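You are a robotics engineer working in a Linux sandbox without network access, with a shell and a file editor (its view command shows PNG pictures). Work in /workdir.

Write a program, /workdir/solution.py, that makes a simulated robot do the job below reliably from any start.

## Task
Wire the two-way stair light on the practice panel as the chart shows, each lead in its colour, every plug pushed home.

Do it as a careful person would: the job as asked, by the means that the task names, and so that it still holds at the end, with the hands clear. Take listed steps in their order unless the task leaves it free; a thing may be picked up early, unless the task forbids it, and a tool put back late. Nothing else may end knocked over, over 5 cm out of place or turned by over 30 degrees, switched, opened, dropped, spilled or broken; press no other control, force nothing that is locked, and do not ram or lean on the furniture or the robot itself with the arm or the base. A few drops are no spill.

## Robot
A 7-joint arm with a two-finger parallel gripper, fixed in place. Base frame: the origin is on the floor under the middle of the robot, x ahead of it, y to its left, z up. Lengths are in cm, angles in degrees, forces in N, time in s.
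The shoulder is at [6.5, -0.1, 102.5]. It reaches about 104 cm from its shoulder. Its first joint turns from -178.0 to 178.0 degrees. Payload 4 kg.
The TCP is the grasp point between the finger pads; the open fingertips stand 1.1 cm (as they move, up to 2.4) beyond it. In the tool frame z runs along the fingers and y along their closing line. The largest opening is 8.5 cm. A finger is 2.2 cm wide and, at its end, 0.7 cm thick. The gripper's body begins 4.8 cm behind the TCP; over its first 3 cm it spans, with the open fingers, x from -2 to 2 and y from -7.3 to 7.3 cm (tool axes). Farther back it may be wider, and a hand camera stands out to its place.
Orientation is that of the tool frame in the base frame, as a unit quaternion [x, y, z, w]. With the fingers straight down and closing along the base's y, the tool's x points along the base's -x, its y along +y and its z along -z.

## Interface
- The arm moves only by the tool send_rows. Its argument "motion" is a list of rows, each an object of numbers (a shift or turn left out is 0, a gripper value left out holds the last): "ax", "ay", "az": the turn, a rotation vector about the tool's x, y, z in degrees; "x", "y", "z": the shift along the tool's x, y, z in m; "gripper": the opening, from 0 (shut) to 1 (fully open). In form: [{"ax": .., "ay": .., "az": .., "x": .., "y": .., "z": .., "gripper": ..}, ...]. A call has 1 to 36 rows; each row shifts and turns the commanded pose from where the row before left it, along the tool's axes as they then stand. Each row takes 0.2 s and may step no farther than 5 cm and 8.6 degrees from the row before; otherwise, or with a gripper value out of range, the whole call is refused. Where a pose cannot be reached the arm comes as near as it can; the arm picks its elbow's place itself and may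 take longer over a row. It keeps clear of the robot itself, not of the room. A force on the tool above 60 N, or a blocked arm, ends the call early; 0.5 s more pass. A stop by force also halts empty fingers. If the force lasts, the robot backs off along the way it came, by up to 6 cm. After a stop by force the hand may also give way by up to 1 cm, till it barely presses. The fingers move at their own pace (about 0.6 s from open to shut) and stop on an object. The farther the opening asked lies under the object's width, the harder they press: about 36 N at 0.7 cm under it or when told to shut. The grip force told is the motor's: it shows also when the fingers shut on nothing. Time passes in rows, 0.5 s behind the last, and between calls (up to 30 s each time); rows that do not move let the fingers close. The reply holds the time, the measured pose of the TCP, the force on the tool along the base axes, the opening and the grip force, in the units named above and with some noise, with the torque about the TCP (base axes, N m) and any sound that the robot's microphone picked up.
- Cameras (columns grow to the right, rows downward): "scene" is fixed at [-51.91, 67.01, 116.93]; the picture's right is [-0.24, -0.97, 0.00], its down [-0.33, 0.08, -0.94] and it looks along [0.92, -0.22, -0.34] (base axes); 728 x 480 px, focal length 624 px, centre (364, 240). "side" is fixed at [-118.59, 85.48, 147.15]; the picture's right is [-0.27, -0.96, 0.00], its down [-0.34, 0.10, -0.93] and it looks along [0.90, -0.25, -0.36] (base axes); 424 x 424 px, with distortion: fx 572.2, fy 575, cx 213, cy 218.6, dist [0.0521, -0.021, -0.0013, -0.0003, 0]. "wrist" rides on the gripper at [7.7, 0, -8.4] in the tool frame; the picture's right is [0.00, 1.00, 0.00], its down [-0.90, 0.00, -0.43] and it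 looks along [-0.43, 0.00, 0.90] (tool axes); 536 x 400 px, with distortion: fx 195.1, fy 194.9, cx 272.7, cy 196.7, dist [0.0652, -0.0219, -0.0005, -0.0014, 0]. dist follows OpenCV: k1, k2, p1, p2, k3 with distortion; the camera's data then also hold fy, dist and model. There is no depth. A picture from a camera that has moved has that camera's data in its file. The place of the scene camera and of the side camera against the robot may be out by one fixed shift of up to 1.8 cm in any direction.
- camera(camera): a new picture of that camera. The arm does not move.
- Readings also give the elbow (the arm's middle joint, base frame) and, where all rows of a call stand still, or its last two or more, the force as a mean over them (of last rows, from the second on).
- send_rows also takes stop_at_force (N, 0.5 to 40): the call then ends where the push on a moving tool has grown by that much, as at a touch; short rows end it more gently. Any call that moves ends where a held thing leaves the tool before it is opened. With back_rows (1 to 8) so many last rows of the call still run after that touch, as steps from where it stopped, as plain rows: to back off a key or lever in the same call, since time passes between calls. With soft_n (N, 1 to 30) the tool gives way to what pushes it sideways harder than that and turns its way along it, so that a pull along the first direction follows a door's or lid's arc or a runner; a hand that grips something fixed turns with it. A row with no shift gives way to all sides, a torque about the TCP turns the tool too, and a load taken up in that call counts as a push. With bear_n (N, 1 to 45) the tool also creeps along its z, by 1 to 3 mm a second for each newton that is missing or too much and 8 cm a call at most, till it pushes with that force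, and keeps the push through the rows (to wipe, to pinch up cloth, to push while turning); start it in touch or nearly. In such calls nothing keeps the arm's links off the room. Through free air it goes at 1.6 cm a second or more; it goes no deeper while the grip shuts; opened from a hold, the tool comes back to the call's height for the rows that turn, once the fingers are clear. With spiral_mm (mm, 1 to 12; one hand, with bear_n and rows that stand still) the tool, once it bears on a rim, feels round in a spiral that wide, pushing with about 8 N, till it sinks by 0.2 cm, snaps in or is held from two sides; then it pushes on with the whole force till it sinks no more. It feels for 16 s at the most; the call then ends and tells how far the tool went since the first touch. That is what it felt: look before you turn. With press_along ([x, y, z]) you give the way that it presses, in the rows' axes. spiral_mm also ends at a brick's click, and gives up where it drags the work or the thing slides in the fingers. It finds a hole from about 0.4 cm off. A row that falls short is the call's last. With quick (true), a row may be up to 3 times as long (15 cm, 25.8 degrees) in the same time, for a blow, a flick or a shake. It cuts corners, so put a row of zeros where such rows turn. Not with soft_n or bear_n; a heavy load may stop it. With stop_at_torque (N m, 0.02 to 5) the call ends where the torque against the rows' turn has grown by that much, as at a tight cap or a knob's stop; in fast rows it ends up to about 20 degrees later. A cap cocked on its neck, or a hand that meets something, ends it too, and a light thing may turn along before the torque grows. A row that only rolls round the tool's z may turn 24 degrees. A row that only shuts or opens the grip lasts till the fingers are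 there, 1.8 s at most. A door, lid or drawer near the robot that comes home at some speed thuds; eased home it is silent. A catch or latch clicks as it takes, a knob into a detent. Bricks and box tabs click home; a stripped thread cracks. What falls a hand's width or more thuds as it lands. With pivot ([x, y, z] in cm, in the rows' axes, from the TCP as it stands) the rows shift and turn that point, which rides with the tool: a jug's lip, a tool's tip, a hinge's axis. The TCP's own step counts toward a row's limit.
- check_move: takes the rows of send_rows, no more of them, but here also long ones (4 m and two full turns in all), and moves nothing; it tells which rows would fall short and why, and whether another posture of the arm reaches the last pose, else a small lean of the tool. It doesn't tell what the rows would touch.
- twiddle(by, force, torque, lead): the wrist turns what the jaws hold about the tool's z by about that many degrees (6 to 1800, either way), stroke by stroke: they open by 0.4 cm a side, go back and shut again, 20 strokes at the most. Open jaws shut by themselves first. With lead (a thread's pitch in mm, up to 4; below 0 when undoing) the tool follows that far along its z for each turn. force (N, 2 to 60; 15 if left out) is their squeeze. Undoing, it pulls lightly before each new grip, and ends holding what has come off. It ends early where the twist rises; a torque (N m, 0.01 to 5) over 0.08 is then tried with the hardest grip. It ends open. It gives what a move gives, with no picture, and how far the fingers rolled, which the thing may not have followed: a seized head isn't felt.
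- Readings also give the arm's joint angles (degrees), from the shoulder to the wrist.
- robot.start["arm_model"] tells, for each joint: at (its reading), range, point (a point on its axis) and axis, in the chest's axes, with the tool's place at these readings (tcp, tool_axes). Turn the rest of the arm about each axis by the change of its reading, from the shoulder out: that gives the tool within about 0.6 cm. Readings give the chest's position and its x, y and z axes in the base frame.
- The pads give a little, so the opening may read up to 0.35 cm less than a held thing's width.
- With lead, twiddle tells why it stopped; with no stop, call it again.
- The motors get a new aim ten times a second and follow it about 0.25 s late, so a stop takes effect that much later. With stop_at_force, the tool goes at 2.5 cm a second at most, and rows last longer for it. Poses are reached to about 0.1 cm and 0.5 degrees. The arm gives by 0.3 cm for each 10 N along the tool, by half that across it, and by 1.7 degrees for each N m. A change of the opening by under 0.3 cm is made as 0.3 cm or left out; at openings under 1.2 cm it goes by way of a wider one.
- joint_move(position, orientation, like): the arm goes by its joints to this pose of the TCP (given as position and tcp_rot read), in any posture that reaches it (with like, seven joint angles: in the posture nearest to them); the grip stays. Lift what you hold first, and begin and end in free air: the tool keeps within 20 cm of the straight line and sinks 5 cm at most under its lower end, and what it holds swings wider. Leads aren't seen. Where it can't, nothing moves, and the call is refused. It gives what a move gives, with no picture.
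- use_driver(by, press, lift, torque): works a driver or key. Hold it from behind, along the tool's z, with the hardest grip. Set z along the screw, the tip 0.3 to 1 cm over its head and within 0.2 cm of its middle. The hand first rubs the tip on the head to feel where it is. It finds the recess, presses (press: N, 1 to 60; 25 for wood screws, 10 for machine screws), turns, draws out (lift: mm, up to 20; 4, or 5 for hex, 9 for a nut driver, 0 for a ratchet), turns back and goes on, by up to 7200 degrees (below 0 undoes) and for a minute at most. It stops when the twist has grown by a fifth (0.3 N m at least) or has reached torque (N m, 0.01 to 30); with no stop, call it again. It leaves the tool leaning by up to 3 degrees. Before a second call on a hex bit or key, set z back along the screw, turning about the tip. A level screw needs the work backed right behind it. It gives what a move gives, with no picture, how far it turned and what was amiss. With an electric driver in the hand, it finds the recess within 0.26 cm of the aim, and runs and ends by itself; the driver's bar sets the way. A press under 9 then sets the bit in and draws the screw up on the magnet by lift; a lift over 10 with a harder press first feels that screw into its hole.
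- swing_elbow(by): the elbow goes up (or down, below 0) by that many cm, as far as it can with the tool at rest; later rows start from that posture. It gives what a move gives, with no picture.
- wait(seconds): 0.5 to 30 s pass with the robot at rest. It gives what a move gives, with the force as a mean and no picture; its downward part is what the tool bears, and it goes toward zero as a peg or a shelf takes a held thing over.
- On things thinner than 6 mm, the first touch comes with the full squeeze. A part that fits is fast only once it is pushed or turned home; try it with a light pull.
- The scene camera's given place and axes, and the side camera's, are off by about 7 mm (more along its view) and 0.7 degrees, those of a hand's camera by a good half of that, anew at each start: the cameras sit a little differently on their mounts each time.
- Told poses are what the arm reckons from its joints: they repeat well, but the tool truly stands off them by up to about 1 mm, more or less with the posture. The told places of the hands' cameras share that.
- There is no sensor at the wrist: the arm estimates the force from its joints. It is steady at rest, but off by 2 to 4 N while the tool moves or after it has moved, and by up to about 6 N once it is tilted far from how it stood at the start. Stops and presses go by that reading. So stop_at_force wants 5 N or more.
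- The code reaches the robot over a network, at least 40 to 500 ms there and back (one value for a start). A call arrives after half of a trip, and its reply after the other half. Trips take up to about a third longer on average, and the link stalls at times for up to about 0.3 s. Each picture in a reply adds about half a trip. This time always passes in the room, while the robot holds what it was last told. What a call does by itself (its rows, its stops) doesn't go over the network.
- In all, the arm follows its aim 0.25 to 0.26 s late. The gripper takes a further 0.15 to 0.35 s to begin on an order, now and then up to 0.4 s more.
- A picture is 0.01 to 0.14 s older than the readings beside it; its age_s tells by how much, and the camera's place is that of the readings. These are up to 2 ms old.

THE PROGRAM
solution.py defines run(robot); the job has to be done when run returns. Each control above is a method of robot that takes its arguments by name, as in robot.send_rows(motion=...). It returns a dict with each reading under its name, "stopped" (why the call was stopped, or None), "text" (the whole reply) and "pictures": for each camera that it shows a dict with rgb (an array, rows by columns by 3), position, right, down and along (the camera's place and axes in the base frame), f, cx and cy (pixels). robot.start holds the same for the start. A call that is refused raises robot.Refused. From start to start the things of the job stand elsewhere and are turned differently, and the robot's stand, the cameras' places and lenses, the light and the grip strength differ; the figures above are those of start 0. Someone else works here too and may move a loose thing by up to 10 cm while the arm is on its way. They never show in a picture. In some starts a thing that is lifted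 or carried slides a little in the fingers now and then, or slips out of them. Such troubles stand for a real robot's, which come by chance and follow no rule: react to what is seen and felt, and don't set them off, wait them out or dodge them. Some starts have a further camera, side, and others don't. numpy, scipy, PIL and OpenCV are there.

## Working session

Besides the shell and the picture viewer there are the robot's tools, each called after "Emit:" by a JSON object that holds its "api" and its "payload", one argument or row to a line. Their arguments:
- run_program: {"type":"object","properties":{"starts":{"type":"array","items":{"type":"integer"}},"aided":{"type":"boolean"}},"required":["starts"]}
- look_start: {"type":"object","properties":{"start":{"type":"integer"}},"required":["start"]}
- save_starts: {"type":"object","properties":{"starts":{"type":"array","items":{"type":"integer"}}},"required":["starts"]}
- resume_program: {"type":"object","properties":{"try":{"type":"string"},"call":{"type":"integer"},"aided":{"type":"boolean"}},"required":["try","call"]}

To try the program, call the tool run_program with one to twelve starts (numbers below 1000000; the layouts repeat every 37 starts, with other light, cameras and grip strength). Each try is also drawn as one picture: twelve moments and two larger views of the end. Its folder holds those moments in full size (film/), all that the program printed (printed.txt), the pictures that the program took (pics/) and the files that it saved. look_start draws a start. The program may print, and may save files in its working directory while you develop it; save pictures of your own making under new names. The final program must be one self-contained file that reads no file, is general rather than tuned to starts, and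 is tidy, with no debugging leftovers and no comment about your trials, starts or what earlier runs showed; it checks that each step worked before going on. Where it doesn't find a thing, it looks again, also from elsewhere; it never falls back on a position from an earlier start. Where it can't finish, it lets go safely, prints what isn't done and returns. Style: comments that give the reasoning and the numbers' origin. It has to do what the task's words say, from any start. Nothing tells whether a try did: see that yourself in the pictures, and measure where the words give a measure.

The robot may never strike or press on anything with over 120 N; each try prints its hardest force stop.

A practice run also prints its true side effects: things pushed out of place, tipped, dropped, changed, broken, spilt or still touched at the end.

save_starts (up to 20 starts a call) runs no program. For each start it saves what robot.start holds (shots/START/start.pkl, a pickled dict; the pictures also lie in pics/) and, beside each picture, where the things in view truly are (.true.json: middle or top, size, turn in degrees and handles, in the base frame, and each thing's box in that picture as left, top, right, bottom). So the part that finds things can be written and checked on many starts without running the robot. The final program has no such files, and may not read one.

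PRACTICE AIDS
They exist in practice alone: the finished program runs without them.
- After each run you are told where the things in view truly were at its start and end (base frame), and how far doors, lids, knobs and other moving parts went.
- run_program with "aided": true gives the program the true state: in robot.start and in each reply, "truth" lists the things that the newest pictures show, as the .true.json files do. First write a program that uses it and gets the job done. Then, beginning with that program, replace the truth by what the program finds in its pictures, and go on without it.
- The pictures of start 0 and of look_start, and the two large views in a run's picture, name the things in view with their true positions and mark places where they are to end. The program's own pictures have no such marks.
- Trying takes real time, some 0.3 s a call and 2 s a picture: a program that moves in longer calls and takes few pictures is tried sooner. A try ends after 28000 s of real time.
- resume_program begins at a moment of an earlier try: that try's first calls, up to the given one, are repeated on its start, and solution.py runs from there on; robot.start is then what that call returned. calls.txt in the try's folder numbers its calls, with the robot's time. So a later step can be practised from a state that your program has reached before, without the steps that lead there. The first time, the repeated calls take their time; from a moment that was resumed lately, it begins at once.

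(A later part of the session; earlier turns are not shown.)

```bash
cd /workdir; ls; ls dev dev/src runs; cat dev/src/10_head.py dev/src/20_arm.py
```

```text
dev
mo.py
mont.py
pics
runs
shots
solution.py
start0
v
dev:
ba0.pkl
ba0.py
e1.py
e2.py
e3.py
e4.py
e5.py
lib0.py
m1.py
m2.py
p1.pkl
p1.py
p2.py
rec.py
src

dev/src:
10_head.py
20_arm.py
30_view.py

runs:
003_start14
004_start14
005_start14
006_start14
007_start14
008_start13
008_start17
008_start26
008_start5
008_start6
008_start9
"""Wire the two-way stair light on the practice panel.

Lengths are in cm, angles in degrees. Once the panel is found, everything is reckoned in the
panel's frame: origin in socket 1 of switch A, x to the right, y to the back, z up.
"""
import itertools
from collections import namedtuple

import cv2
import numpy as np
from scipy.optimize import least_squares
from scipy.sparse.csgraph import dijkstra
from scipy.spatial import cKDTree
from scipy.spatial.transform import Rotation

UP = np.array([0.0, 0.0, 1.0])

# ---------------------------------------------------------------- the equipment
# All sizes were measured in calibrated pictures of the hand camera.
# Sockets: (column, row, colour); columns are 7.4 apart, rows 4.2.
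SOCKETS = {
    "supply L": (0, 0, "red"), "fuse IN": (1, 0, "red"), "switch A C": (2, 0, "red"),
    "switch B C": (3, 0, "red"), "lamp L": (4, 0, "red"),
    "supply N": (0, 1, "black"), "fuse OUT": (1, 1, "red"), "switch A 1": (2, 1, "yellow"),
    "switch B 1": (3, 1, "yellow"), "lamp N": (4, 1, "black"),
    "supply E": (0, 2, "green"), "switch A 2": (2, 2, "yellow"),
    "switch B 2": (3, 2, "yellow"), "lamp E": (4, 2, "green"),
}
STEPS = np.array([(column - 2, 1 - row, 0) for column, row, _ in SOCKETS.values()], float)
GRID = STEPS * [7.4, 4.2, 0]
GRID_COLOURS = np.array([colour for _, _, colour in SOCKETS.values()])
PLACE = dict(zip(SOCKETS, GRID))
COLOURS = ("red", "yellow", "green", "black")
DISC = 1.05                                   # radius of a socket's coloured disc
TABLE = -4.0                                  # the panel is 4 high
PANEL = np.array([[-19.3, -6.95, TABLE], [17.4, 12.8, 0.0]])
# Fuse, two toggles and lamp, as spheres (x, y, z, radius).
FITTINGS = np.array([
    [-9.6, 8.4, 0.3, 1.5], [-7.2, 8.4, 0.3, 1.5], [-1.0, 8.1, 1.0, 1.3], [6.4, 8.1, 1.0, 1.3],
    [13.8, 8.2, -0.6, 2.2], [13.8, 8.2, 2.0, 1.3], [13.8, 8.2, 3.8, 1.5]])
# The chart is an A3 sheet that leans back; its drawing repeats the socket grid a little larger.
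CHART_SIZE, CHART_LEAN = (42.2, 30.1), 30.5
CHART_DOTS = STEPS[:, :2] * [8.02, 4.68] + [1.0, 10.8]

# A plug along its axis, from its middle: pin tip, front and rear of the body, end of the sleeve.
TIP, FRONT, REAR, SLEEVE = 2.8, 1.2, -1.8, -2.8
BODY_R, CORD_R = 0.71, 0.2                    # the body is a hexagon, 1.3 across its flats

OPEN = 2.8        # working opening: 0.7 of room beside a plug, and clear of its twin 4 away
FINGER_END, FINGER_HALF = 2.4, 1.1            # nearly shut fingers, from the robot's data


def unit(v):
    return v / np.linalg.norm(v, axis=-1, keepdims=True)


def level(heading):
    """The horizontal direction with this heading."""
    return np.array([np.cos(np.radians(heading)), np.sin(np.radians(heading)), 0.0])


def heading_of(v):
    return np.degrees(np.arctan2(v[1], v[0]))


def wrap(angle):
    return (angle + 180) % 360 - 180


def turn(axes, angles):
    return Rotation.from_euler(axes, angles, degrees=True).as_matrix()


def angle_between(a, b):
    return np.degrees(np.arccos(np.clip(np.sum(a * b, -1), -1, 1)))


def hand_boxes(opening):
    """The hand as boxes (low and high corner) in the tool frame, from its outline in pictures."""
    h = opening / 2
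    paired = [(1.1, h, h + 0.7, 1.4, FINGER_END), (1.1, h, h + 1.35, -1.8, 1.4),
              (1.4, h, h + 3.1, -3.3, -1.8), (1.95, h - 0.2, h + 4.0, -5.0, -3.3)]
    boxes = [[(-x, y0, z0), (x, y1, z1)] for x, a, b, z0, z1 in paired
             for y0, y1 in ((a, b), (-b, -a))]
    boxes += [[(-1.95, -6.5, -8.6), (1.95, 6.5, -5.0)],        # knuckles
              [(-1.4, -4.3, -10.5), (1.4, 4.3, -8.6)],         # palm
              [(-5.5, -1.7, -12.4), (-3.0, 1.7, -8.5)],        # connector
              [(-3.8, -3.8, -24.0), (3.8, 3.8, -10.4)],        # motor and flange
              [(3.7, -1.3, -13.0), (9.9, 1.3, -8.5)],          # hand camera
              [(3.5, -4.8, -17.0), (7.9, 4.8, -14.0)],         # the arm's own camera
              [(-5.5, -5.5, -35.5), (5.5, 5.5, -24.0)]]        # wrist
    return np.array(boxes)


def box_corners(boxes):
    pick = np.array(list(itertools.product((0, 1), repeat=3)))
    return boxes[:, pick, np.arange(3)]


def box_distance(points, low, high):
    """Signed distance of points from a box."""
    beyond = np.maximum(low - points, points - high)
    outside = np.maximum(beyond, 0)
    return np.sqrt(np.sum(outside * outside, -1)) + np.minimum(beyond.max(-1), 0)


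# ---------------------------------------------------------------- the arm
Pose = namedtuple("Pose", "p R")
DOWN = np.diag([1.0, -1.0, -1.0])             # fingers down, camera toward heading 0
CAMERA = np.array([7.7, 0.0, -8.4])           # in the tool frame
# Shoulder, link lengths and joint ranges, from the robot's arm model.
SHOULDER = np.array([6.0, 0.0, 102.5])
UPPER_ARM, FOREARM, HAND = 42.1, 31.45, 30.95
LIMITS = np.array([175.0, 126.0, 175.0, 145.0, 175.0, 117.0, 175.0])


class Trouble(Exception):
    """A step did not come out as planned."""


def orient(angles):
    """Tool axes from heading (of the camera's side), roll, and lean (toward the camera's side)."""
    return turn("ZXY", np.asarray(angles, float) * [1, 1, -1]) @ DOWN


def angles_of(R):
    return Rotation.from_matrix(R @ DOWN).as_euler("ZXY", degrees=True) * [1, 1, -1]


def postures(p, R):
    """Best joint angles for tool poses (base frame) and their margin to the joints' ends.

    The joints' small offsets are left out, which costs a degree or two; the robot's own
    check_move has the last word.
    """
    swing = np.radians(np.arange(-60, 61, 15))[:, None, None]
    reach = p - HAND * R[..., 2] - SHOULDER
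    length = np.linalg.norm(reach, axis=-1, keepdims=True)
    along = reach / length
    over = unit(UP - along * along[:, 2:] + 1e-9)
    near = (UPPER_ARM ** 2 - FOREARM ** 2 + length ** 2) / (2 * length)
    out = np.sqrt(np.maximum(UPPER_ARM ** 2 - near ** 2, 1e-4))
    elbow = near * along + out * (np.cos(swing) * over + np.sin(swing) * np.cross(along, over))
    upper, fore = unit(elbow), unit(reach - elbow)
    hinge = unit(np.cross(upper, fore))
    q1 = np.arctan2(upper[..., 1], upper[..., 0])
    side = np.stack([-np.sin(q1), np.cos(q1), 0 * q1], -1)

    def about(a, b, axis):
        return np.arctan2(np.sum(np.cross(a, b) * axis, -1), np.sum(a * b, -1))

    options = []
    for flip in (1, -1):
        wrist = flip * unit(np.cross(fore, R[..., 2]) + 1e-9)
        options.append(np.degrees(np.stack([
            q1, np.arccos(upper[..., 2]), -about(side, hinge, upper), about(upper, fore, hinge),
            -about(hinge, wrist, fore), about(fore, R[..., 2], wrist),
            -about(wrist, -R[..., 1], R[..., 2])], -1)))
    q = np.concatenate(options)
    margin = np.minimum((LIMITS - abs(q)).min(-1), q[..., 3] - 10)
    margin = np.where(np.tile(elbow[..., 2], (2, 1)) > -2, margin, -90)
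    comfort = np.minimum(margin, 20) - 3 * abs(np.tile(swing[:, 0], (2, 1))) - 0.02 * abs(q[..., 4])
    best = comfort.argmax(0), np.arange(len(p))
    return q[best], margin[best]


class Arm:
    """Moves the tool in the work frame and keeps track of the pose last commanded."""

    def __init__(self, robot):
        self.robot = robot
        self.origin, self.axes = np.zeros(3), np.eye(3)
        self.reading = robot.start
        self.heard = ""
        self.adopt_measured()

    def set_frame(self, origin, heading):
        p, R = self.to_base(*self.aim)
        self.origin, self.axes = origin, turn("Z", heading)
        self.aim = Pose((p - origin) @ self.axes, self.axes.T @ R)
        self.heading = self.unwound(angles_of(self.aim.R)[0], self.aim.p)

    def to_base(self, p, R):
        return self.origin + p @ self.axes.T, self.axes @ R

    @property
    def pose(self):
        R = Rotation.from_quat(self.reading["tcp_rot"]).as_matrix()
        return Pose((self.reading["position"] - self.origin) @ self.axes, self.axes.T @ R)

    @property
    def opening(self):
        return self.reading["grip_width"]

    @property
    def shoulder(self):
        return (SHOULDER - self.origin) @ self.axes

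    def adopt_measured(self):
        self.aim = self.pose
        self.heading = self.unwound(angles_of(self.aim.R)[0], self.aim.p)

    def unwound(self, heading, p):
        """The last joint's two ends meet where the camera faces the robot: count from opposite."""
        outward = heading_of(p - self.shoulder)
        return outward + wrap(heading - outward)

    def margin(self, p, R):
        """How far (degrees) the joints stay from their ends at these poses."""
        return postures(*self.to_base(np.reshape(p, (-1, 3)), np.reshape(R, (-1, 3, 3))))[1]

    def route(self, waypoints, pivot=np.zeros(3), step=3.5, start=None):
        """Poses, a row apart, that take the point `pivot` of the tool straight through waypoints."""
        here = self.aim if start is None else start
        a = angles_of(here.R)
        a[0] = (self.heading + wrap(a[0] - self.heading) if start is None
                else self.unwound(a[0], here.p))
        at, poses = here.p + here.R @ pivot, []
        for p, R in waypoints:
            b, to = angles_of(R), p + R @ pivot
            small_turn = a[0] + wrap(b[0] - a[0])
            b[0] = small_turn if abs(small_turn - a[0]) < 20 else self.unwound(b[0], p)
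            turning = np.hypot(abs(b[0] - a[0]) + abs(b[1] - a[1]), b[2] - a[2])
            swept = np.linalg.norm(to - at) + np.radians(turning) * np.linalg.norm(pivot)
            n = int(np.ceil(max(swept / step, turning / 7.5, 1e-6)))
            share = np.arange(1, n + 1)[:, None] / n
            poses += [Pose(q - S @ pivot, S)
                      for q, S in zip(at + share * (to - at), orient(a + share * (b - a)))]
            a, at = b, to
        return poses

    def rows(self, poses):
        rows = []
        for a, b in zip([self.aim] + poses, poses):
            shift = a.R.T @ (b.p - a.p) / 100
            spin = Rotation.from_matrix(a.R.T @ b.R).as_rotvec(degrees=True)
            rows.append(dict(zip(("x", "y", "z", "ax", "ay", "az"), map(float, (*shift, *spin)))))
        return rows

    def can_follow(self, poses):
        stride = -(-len(poses) // 35)
        rows = self.rows(poses[stride - 1:-1:stride] + poses[-1:])
        try:
            return "would fall short" not in self.robot.check_move(motion=rows)
        except self.robot.Refused:
            return False

    def note(self, reply):
        self.reading = reply
        self.heard += " ".join(line for line in reply["text"].splitlines() if "heard" in line)

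    def follow(self, poses, **options):
        """Run through poses; tell why the robot stopped early, if it did."""
        for first in range(0, len(poses), 36):
            part = poses[first:first + 36]
            self.note(self.robot.send_rows(motion=self.rows(part), **options))
            stopped = self.reading["stopped"]
            if stopped or np.linalg.norm(self.pose.p - part[-1].p) > 0.6:
                part = [pose for pose in part[:1 + int(np.argmin(
                    [np.linalg.norm(pose.p - self.pose.p) + np.linalg.norm(pose.R - self.pose.R)
                     for pose in part]))]] + [self.pose]
                stopped = stopped or "fell short"
            for pose in part:
                self.heading += wrap(angles_of(pose.R)[0] - self.heading)
            self.aim = part[-1]
            if stopped:
                return stopped
        return None

    def move(self, waypoints, pivot=np.zeros(3), step=3.5):
        stopped = self.follow(self.route(waypoints, pivot, step))
        if stopped:
            raise Trouble("the arm was stopped: " + stopped)

    def shifted(self, shift):
        return Pose(self.aim.p + shift, self.aim.R)

    def grip(self, opening):
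        self.note(self.robot.send_rows(motion=[{"gripper": opening / 8.5}]))

    def change_posture(self, pose):
        """Go by the joints to a pose in free air, into the posture with most room to move on."""
        p, R = self.to_base(*pose)
        like = postures(p[None], R[None])[0][0]
        try:
            self.note(self.robot.joint_move(
                position=p.tolist(), orientation=Rotation.from_matrix(R).as_quat().tolist(),
                like=like.tolist()))
        except self.robot.Refused:
            return False
        self.adopt_measured()
        return not self.reading["stopped"]

    def looking(self, target, heading, elevation, distance):
        """The pose whose camera sees target a little above the fingers in its picture."""
        R = orient([heading, 0, 100 - elevation])
        back = UP * np.sin(np.radians(elevation)) - level(heading) * np.cos(np.radians(elevation))
        return Pose(target + distance * back - R @ CAMERA, R)
```

```bash
cd /workdir; cat dev/src/30_view.py dev/rec.py dev/e5.py mo.py; cat dev/p2.py
```

```text
# ---------------------------------------------------------------- pictures
class View:
    """One picture with its camera."""

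    def __init__(self, picture, tool=None, opening=OPEN):
        self.rgb = picture["rgb"]
        self.focal = np.array([picture["f"], picture.get("fy", picture["f"])])
        self.centre = np.array([picture["cx"], picture["cy"]])
        self.dist = np.array(picture.get("dist", np.zeros(5)), float)
        axes = np.stack([picture["right"], picture["down"], picture["along"]], 1)
        self.told = Pose(np.array(picture["position"], float), Rotation.from_matrix(axes).as_matrix())
        self.p, self.R = self.told
        self.tool, self.opening = tool, opening

    def place(self, mount, origin, axes):
        """Put the camera in the work frame, with its mount's error (shift, turn) taken out."""
        p, R = self.told
        self.p = (p + R @ mount[:3] - origin) @ axes
        self.R = axes.T @ R @ Rotation.from_rotvec(mount[3:], degrees=True).as_matrix()
        return self

    def project(self, points):
        local = (points - self.p) @ self.R
        depth = np.maximum(local[..., 2], 1e-3)
        x, y = local[..., 0] / depth, local[..., 1] / depth
        k1, k2, p1, p2, _ = self.dist
        r2 = np.minimum(x * x + y * y, 3.2)    # the lens formula folds back beyond the corners
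        gain = 1 + r2 * (k1 + k2 * r2)
        xy = np.clip(x * y, -2, 2)
        u = x * gain + 2 * p1 * xy + p2 * (r2 + 2 * np.minimum(x * x, r2))
        v = y * gain + 2 * p2 * xy + p1 * (r2 + 2 * np.minimum(y * y, r2))
        return np.stack([u, v], -1) * self.focal + self.centre

    def rays(self, pixels):
        flat = cv2.undistortPoints(((pixels - self.centre) / self.focal).reshape(-1, 1, 2),
                                   np.eye(3), self.dist).reshape(-1, 2)
        return unit(np.c_[flat, np.ones(len(flat))]) @ self.R.T

    def sample(self, image, points, outside=0.0):
        """The image's values where points show."""
        uv = np.clip(self.project(points), -9, 9999).astype(np.float32).reshape(-1, 2)
        padded = np.pad(uv, ((0, -len(uv) % 1024), (0, 0))).reshape(-1, 1024, 2)
        values = cv2.remap(image, padded, None, cv2.INTER_LINEAR, borderValue=outside)
        return values.reshape(-1, *image.shape[2:])[:len(uv)].reshape(
            points.shape[:-1] + image.shape[2:])


def coloured_spots(view):
    """Middles and colours of the compact red, yellow and green spots in a picture."""
    image = cv2.GaussianBlur(view.rgb.astype(np.float32), (0, 0), 0.7)
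    light = image.sum(2)
    white = np.median(image[light >= np.percentile(light, 97)], 0)
    r, g, b = (image / white).transpose(2, 0, 1)
    masks = {"red": (r - np.maximum(g, b) > 0.25 * r + 0.05) & (g - b < 0.4 * (r - b)),
             "yellow": (g - b > 0.22 * g + 0.04) & (r > 0.9 * g) & (g - b > 0.4 * (r - b)),
             "green": g - np.maximum(r, b) > 0.12 * g + 0.02}
    pixels, colours = [], []
    for colour, mask in masks.items():
        mask = cv2.morphologyEx(mask.astype(np.uint8), cv2.MORPH_CLOSE, np.ones((3, 3)))
        _, _, stats, middles = cv2.connectedComponentsWithStats(mask)
        for (_, _, width, height, area), middle in zip(stats[1:], middles[1:]):
            if 6 <= area < 900 and area > 0.4 * width * height:
                pixels.append(middle)
                colours.append(colour)
    return np.array(pixels).reshape(-1, 2), np.array(colours)


Match = namedtuple("Match", "score origin heading sockets pixels")


def match_panel(view):
    """Find the socket grid in one picture (base frame).

    Seen on any level plane under the camera the grid keeps its shape, and its scale tells the
    panel's height. The chart's copy of it leans, so it is distorted and does not match.
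    """
    best = Match(0, None, None, None, None)
    pixels, colours = coloured_spots(view)
    if len(pixels) < 6:
        return best
    rays = view.rays(pixels)
    below = rays[:, 2] < -0.1
    pixels, colours, rays = pixels[below], colours[below], rays[below]
    spots = (rays[:, 0] + 1j * rays[:, 1]) / -rays[:, 2]
    grid = GRID[:, 0] + 1j * GRID[:, 1]
    same = GRID_COLOURS[:, None] == colours
    for a, b in itertools.combinations(range(len(grid)), 2):
        i, j = np.nonzero(same[a][:, None] & same[b] & ~np.eye(len(spots), dtype=bool))
        if abs(grid[a] - grid[b]) < 8 or not len(i):
            continue
        scale = (grid[b] - grid[a]) / (spots[j] - spots[i])
        seen = grid[a] + scale[:, None] * (spots - spots[i][:, None])
        miss = np.where(same, abs(seen[:, None] - grid[:, None]), 9)
        at_table_height = abs(view.p[2] - abs(scale) - 80) < 35
        scores = np.exp(-(miss.min(2) / 0.7) ** 2).sum(1) * at_table_height
        k = scores.argmax()
        if scores[k] > best.score:
            offset = (spots[i[k]] - grid[a] / scale[k]) * abs(scale[k])
            found = miss[k].min(1) < 0.7
            best = Match(scores[k], view.p + [offset.real, offset.imag, -abs(scale[k])],
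                         -np.degrees(np.angle(scale[k])), np.nonzero(found)[0],
                         pixels[miss[k].argmin(1)[found]])
    return best


def disc_middles(view):
    """Indices and exact pixels of the sockets whose discs show whole, from their rims."""
    darkest = cv2.GaussianBlur(view.rgb.min(2).astype(np.float32), (0, 0), 0.6)
    spokes = np.array([level(a) for a in np.arange(0, 360, 10)])
    radii = np.linspace(0.55, 1.55, 34)
    model = np.c_[np.ones(len(spokes)), spokes[:, :2]]
    indices, middles = [], []
    for index, middle in enumerate(GRID.copy()):
        for _ in range(3):
            values = view.sample(darkest, middle + spokes[:, None] * radii[:, None])
            rise = np.gradient(values, axis=1)
            near = abs(np.arange(len(radii)) - rise.argmax(1)[:, None]) < 7
            weight = np.maximum(rise - rise.max(1, keepdims=True) / 2, 0) * near + 1e-9
            rim = weight @ radii / weight.sum(1)
            trust = np.ones(len(spokes))
            for _ in range(5):
                fit = np.linalg.lstsq(model * trust[:, None], rim * trust, rcond=None)[0]
                miss = abs(model @ fit - rim)
                trust = 1 / (1 + (miss / 0.05) ** 2)
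            middle[:2] += np.clip(fit[1:], -0.4, 0.4)
        contrast = np.median(values[:, -6] - values[:, 3]) / (np.median(values[:, -6]) + 1)
        if abs(fit[0] - DISC) < 0.08 and np.mean(miss < 0.06) > 0.75 and contrast > 0.3:
            indices.append(index)
            middles.append(middle)
    return np.array(indices, int), view.project(np.array(middles).reshape(-1, 3))


def calibrate(views, origin, heading):
    """Fit the hand camera's mount error and the panel's place to the sockets in all views."""
    def settle(x):
        for view in views:
            view.place(x[:6], x[6:9], turn("Z", x[9]))

    def misses(x, seen):
        settle(x)
        # The mount is told to be off by some 4 mm and 0.4 degrees.
        return np.concatenate([(view.project(GRID[which]) - pixels).ravel()
                               for view, (which, pixels) in zip(views, seen) if len(which)]
                              + [x[:6] * 0.3])

    matches = [match_panel(view.place(np.zeros(6), np.zeros(3), np.eye(3))) for view in views]
    seen = [(m.sockets, m.pixels) if m.score > 7 else ([], []) for m in matches]
    x = np.r_[np.zeros(6), origin, heading]
    for _ in range(3):
        if sum(len(which) > 5 for which, _ in seen) < 3:
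            raise Trouble("the hand camera does not see the sockets")
        x = least_squares(misses, x, args=(seen,), loss="soft_l1", f_scale=0.4).x
        error = np.median(abs(misses(x, seen)))
        seen = [disc_middles(view) for view in views]
    if error > 0.5:
        raise Trouble("the views of the sockets do not agree")
    return x[:6], x[6:9], x[9]




# ================= development harness =================
import pickle, time, traceback
np.set_printoptions(precision=2, suppress=True, linewidth=200)
OUT=open('out.txt','w'); T0=time.time()
def P(*a): print(*a,file=OUT,flush=True)
class Rec:
    def __init__(s,robot):
        s._r=robot; s.start=robot.start; s.Refused=robot.Refused; s.n=0; s.f=open('rec.pkl','wb'); s.dump('start',{},robot.start); s.truth=robot.start.get('truth')
    def dump(s,name,kw,rep):
        r=dict(rep)
        if r.get('pictures'): r['pictures']={c:{**p,'rgb':cv2.imencode('.png',p['rgb'])[1]} for c,p in r['pictures'].items()}
        pickle.dump((name,kw,r),s.f); s.f.flush()
    def __getattr__(s,name):
        def call(**kw):
            s.n+=1
            try: rep=getattr(s._r,name)(**kw)
            except s.Refused as e:
                P('  #%d'%s.n,name,'REFUSED',e); s.dump(name,kw,{'refused':str(e)}); raise
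            s.dump(name,kw,rep); s.truth=rep.get('truth',s.truth)
            if 'position' in rep:
                extra=[l for l in rep['text'].splitlines() if 'heard' in l or 'since the' in l]
                P('  #%d'%s.n,name[:5],len(kw.get('motion',[])),{k:v for k,v in kw.items() if k in('bear_n','stop_at_force')} or '','t',rep['t'],'p',rep['position'],'F',rep['contact_force'],'w',rep['grip_width'],'q',[round(v) for v in rep['joint angles']],*extra,(rep['stopped'] or '')[:90])
            elif name=='check_move': P('  #%d'%s.n,'check',rep['text'][:200])
            else: P('  #%d'%s.n,name,kw,'real %.0f'%(time.time()-T0))
            return rep
        return call
def run(robot):
    robot=Rec(robot); arm=Arm(robot)
    ms=[match_panel(View(p)) for p in robot.start['pictures'].values()]
    P([(m.score,m.origin,m.heading) for m in ms])
    m=max(ms,key=lambda m:m.score)
    arm.set_frame(m.origin,m.heading)
    arm.move([arm.shifted(UP*max(0,28-arm.aim.p[2]))])
    arm.grip(OPEN)
    arm.change_posture(Pose(np.array([0,-10,28.]),orient([90,0,10])))
    views=[]
    for t,h,e,d in [((-1,0,0),90,75,30),((-22,0,-4),60,65,34),((-36,0,-4),115,70,34),((-8,0,0),135,50,30),((6,0,0),45,50,30),((20,0,-4),120,65,34),((34,0,-4),65,70,34),((-1,-8,-4),90,75,31)]:
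        pose=arm.looking(np.array(t,float),h,e,d); P(pose.p,arm.margin(*pose),postures(*arm.to_base(pose.p[None],pose.R[None]))[0])
        r=arm.route([pose]); arm.can_follow(r); arm.follow(r)
        views.append(View(robot.camera(camera='wrist')['pictures']['wrist'],arm.to_base(*arm.pose),arm.opening))
    mount,o,h=calibrate(views,m.origin,m.heading)
    P('CAL',mount,o,h)
    pickle.dump(([v.__dict__|{'told':tuple(v.told)} for v in views],mount,o,h),open('views.pkl','wb'))
import sys,cv2,numpy as np
# mo.py out cols scale [crop x0,y0,x1,y1] files...
out,cols,sc=sys.argv[1],int(sys.argv[2]),float(sys.argv[3]); fs=sys.argv[4:]
crop=None
if ',' in fs[0]: crop=[int(v) for v in fs[0].split(',')]; fs=fs[1:]
ims=[]
for f in fs:
    im=cv2.imread(f)
    if crop: im=im[crop[1]:crop[3],crop[0]:crop[2]]
    im=cv2.resize(im,None,fx=sc,fy=sc,interpolation=cv2.INTER_CUBIC if sc>1 else cv2.INTER_AREA)
    cv2.putText(im,f.split('/')[-1][:-4],(3,14),0,.5,(0,255,255),1); ims.append(im)
h=max(i.shape[0] for i in ims); w=max(i.shape[1] for i in ims)
rows=-(-len(ims)//cols); M=np.zeros((rows*h,cols*w,3),np.uint8)
for k,i in enumerate(ims): M[k//cols*h:k//cols*h+i.shape[0],k%cols*w:k%cols*w+i.shape[1]]=i
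cv2.imwrite(out,M)
from p1 import *
res=pickle.load(open('p1.pkl','rb'))
def cam(i):
    p=pickle.load(open(f'../shots/{i}/start.pkl','rb'))['pictures']['scene']; b,uv=res[i]; ok=b[4]<.6
    _,r,t=cv2.solvePnP(np.c_[G,np.zeros(14)][ok],uv[b[3]][ok],K(p),None,flags=cv2.SOLVEPNP_SQPNP)
    return p,cv2.Rodrigues(r)[0],t.ravel(),uv
p,R,t,uv=cam(2)
def pix(x,y): return np.array([170+(x-1)/3,(y-1)/3])
dots=np.array([pix(*q) for q in [(826,233),(964,283),(1105,334),(1248,385),(1393,437),(802,306),(936,355),(1073,403),(1212,454),(1353,505),(779,376),(1043,469),(1178,519),(1314,569)]])
cor=np.array([pix(657,424),pix(1334,671),pix(1623,221)])
def chart(t,uv):
    x,y,a,tilt=t[:4]; ex=np.array([np.cos(a),np.sin(a),0]); ey=np.array([-np.sin(a),np.cos(a),0])*np.sin(tilt)+np.array([0,0,np.cos(tilt)])
    return np.array([x,y,-4])+uv[:,:1]*ex+uv[:,1:]*ey
def pr(X): q=(X@R.T+t)@K(p).T; return q[:,:2]/q[:,2:]
def f(v):
    D=np.c_[v[4]+(CR[:,0]-2)*v[6],v[5]+(1-CR[:,1])*v[7]]; C=np.array([[-v[8],0],[v[8],0],[v[8],v[9]]])
    return np.r_[(pr(chart(v,D))-dots).ravel(),(pr(chart(v,C))-cor).ravel()]
s=least_squares(f,[10,20,0,.4,0,10,7,4,20,28]); print(s.x,np.degrees(s.x[2:4]),abs(s.fun).max())
v=s.x; D=np.c_[v[4]+(CR[:,0]-2)*v[6],v[5]+(1-CR[:,1])*v[7]]
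col=np.array(list(COL))
for i in range(27):
    p,R,t,_=cam(i); k,uv=blobs(p)
    im=cv2.GaussianBlur(p['rgb'].astype(np.float32),(0,0),1.5); r,g,b=im.transpose(2,0,1); S=im.sum(2)+30
    M=dict(r=(r-g)/S,y=(g-b)/S,g=(g-r)/S*2)
    xs,ys,As=np.meshgrid(np.arange(-20,20,.5),np.arange(8,36,.5),np.radians(np.arange(-36,36,2)),indexing='ij'); sc=0
    for (u,w),c in zip(D,col):
        if c=='k': continue
        h=w*np.sin(v[3]); X=np.stack([xs+u*np.cos(As)-h*np.sin(As),ys+u*np.sin(As)+h*np.cos(As),0*xs-4+w*np.cos(v[3])],-1).reshape(-1,3); q=np.round(pr(X)).astype(int)
        sc=sc+np.clip(M[c][np.clip(q[:,1],0,479),np.clip(q[:,0],0,727)],0,.15)
    j=sc.argmax(); print(i,xs.ravel()[j],ys.ravel()[j],np.degrees(As.ravel()[j]).round(),(sc[j]/.15).round(1),end=' | ')
# panel outline and fittings from start 14 wrist views
L=pickle.load(open('../runs/004_start14/log.pkl','rb')); d,X=pickle.load(open('ba0.pkl','rb'))
ex=(X[4]-X[0]); ex/=np.linalg.norm(ex); B=np.c_[ex,np.cross([0,0,1],ex),[0,0,1]]
def ray(li,uv):
    p=L[li]['pictures']['wrist']; R=Rc(p); c=np.array(p['position'])+R@d[:3]; R=R@Rot.from_rotvec(d[3:6]).as_matrix()
    n=cv2.undistortPoints(np.array(uv,float).reshape(-1,1,2),K(p),np.array(p['dist'])).reshape(2); r=R@np.r_[n,1]
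    return (c-X[7])@B,r@B/np.linalg.norm(r)
def tri(*o):
    A=0;b=0
    for c,r in o: Pm=np.eye(3)-np.outer(r,r); A=A+Pm; b=b+Pm@c
    return np.linalg.solve(A,b)
print()
for uv in [(39,66),(487,17),(86,293),(488,252)]: c,r=ray(6,uv); print('corner',c-r*c[2]/r[2])
print('lamp',tri(ray(6,(490,58)),ray(8,(478,195)),ray(4,(436,15))),'swA',tri(ray(6,(266,103)),ray(8,(375,86)),ray(4,(267,59))),'swB',tri(ray(6,(361,94)),ray(8,(418,144)),ray(4,(343,49))),'fuse',tri(ray(6,(172,104)),ray(4,(192,59))))
```

```bash
cd /workdir; ls runs/008_start9/pics; python mo.py v/a.png 3 1 runs/008_start9/pics/*wrist.png
```

```text
000_scene.json
000_scene.png
000_side.json
000_side.png
000_wrist.json
000_wrist.png
007_wrist.json
007_wrist.png
011_wrist.json
011_wrist.png
014_wrist.json
014_wrist.png
018_wrist.json
018_wrist.png
022_wrist.json
022_wrist.png
026_wrist.json
026_wrist.png
029_wrist.json
029_wrist.png
033_wrist.json
033_wrist.png
```

View /workdir/v/a.png

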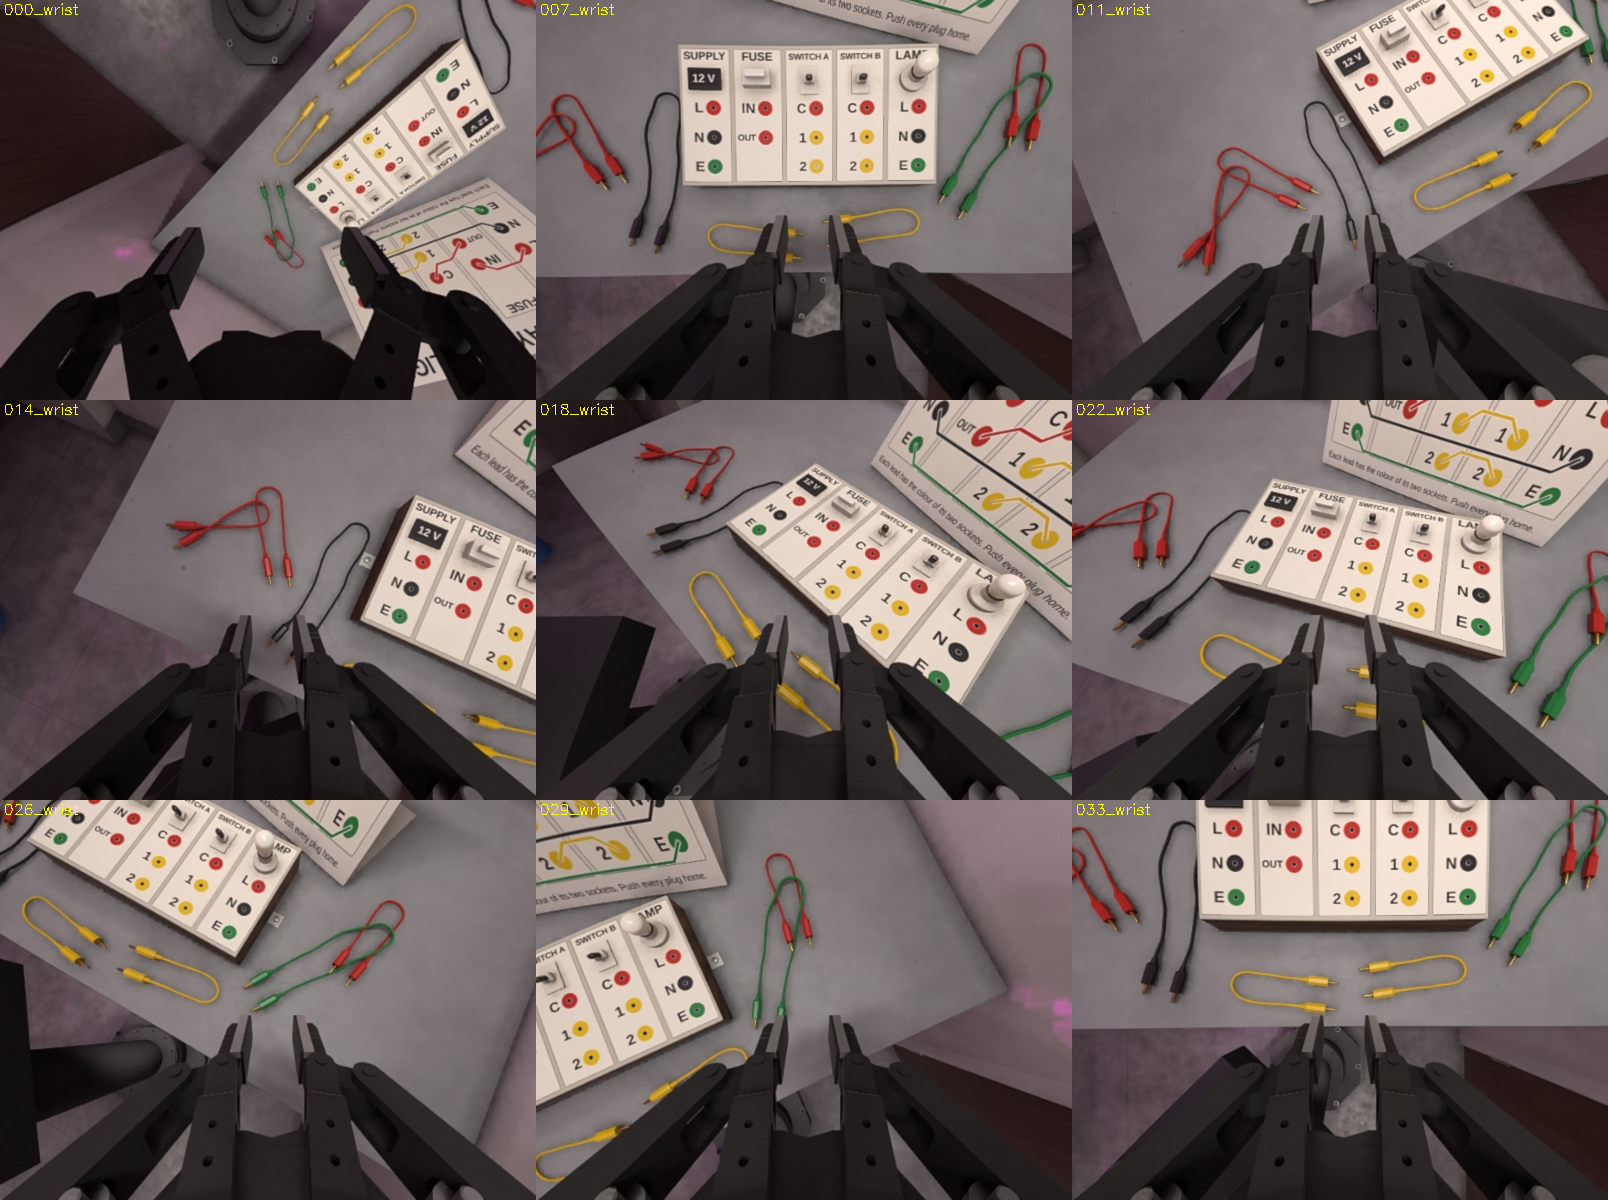

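View /workdir/start0/pics/000_scene.png

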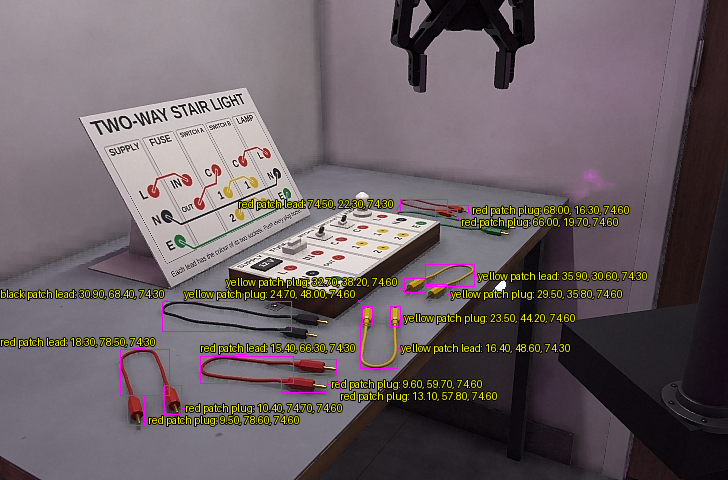

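```bash
cd /workdir; python mo.py v/a.png 7 0.42 $(for i in $(seq 0 26); do ls shots/$i/pics/*wrist.png; done); python mo.py v/b.png 3 2.4 0,60,240,260 $(for i in 5 6 9 13 17 26; do ls runs/008_start$i/pics/*wrist.png | sed -n 2p; done)
```

```text
(no output)
```

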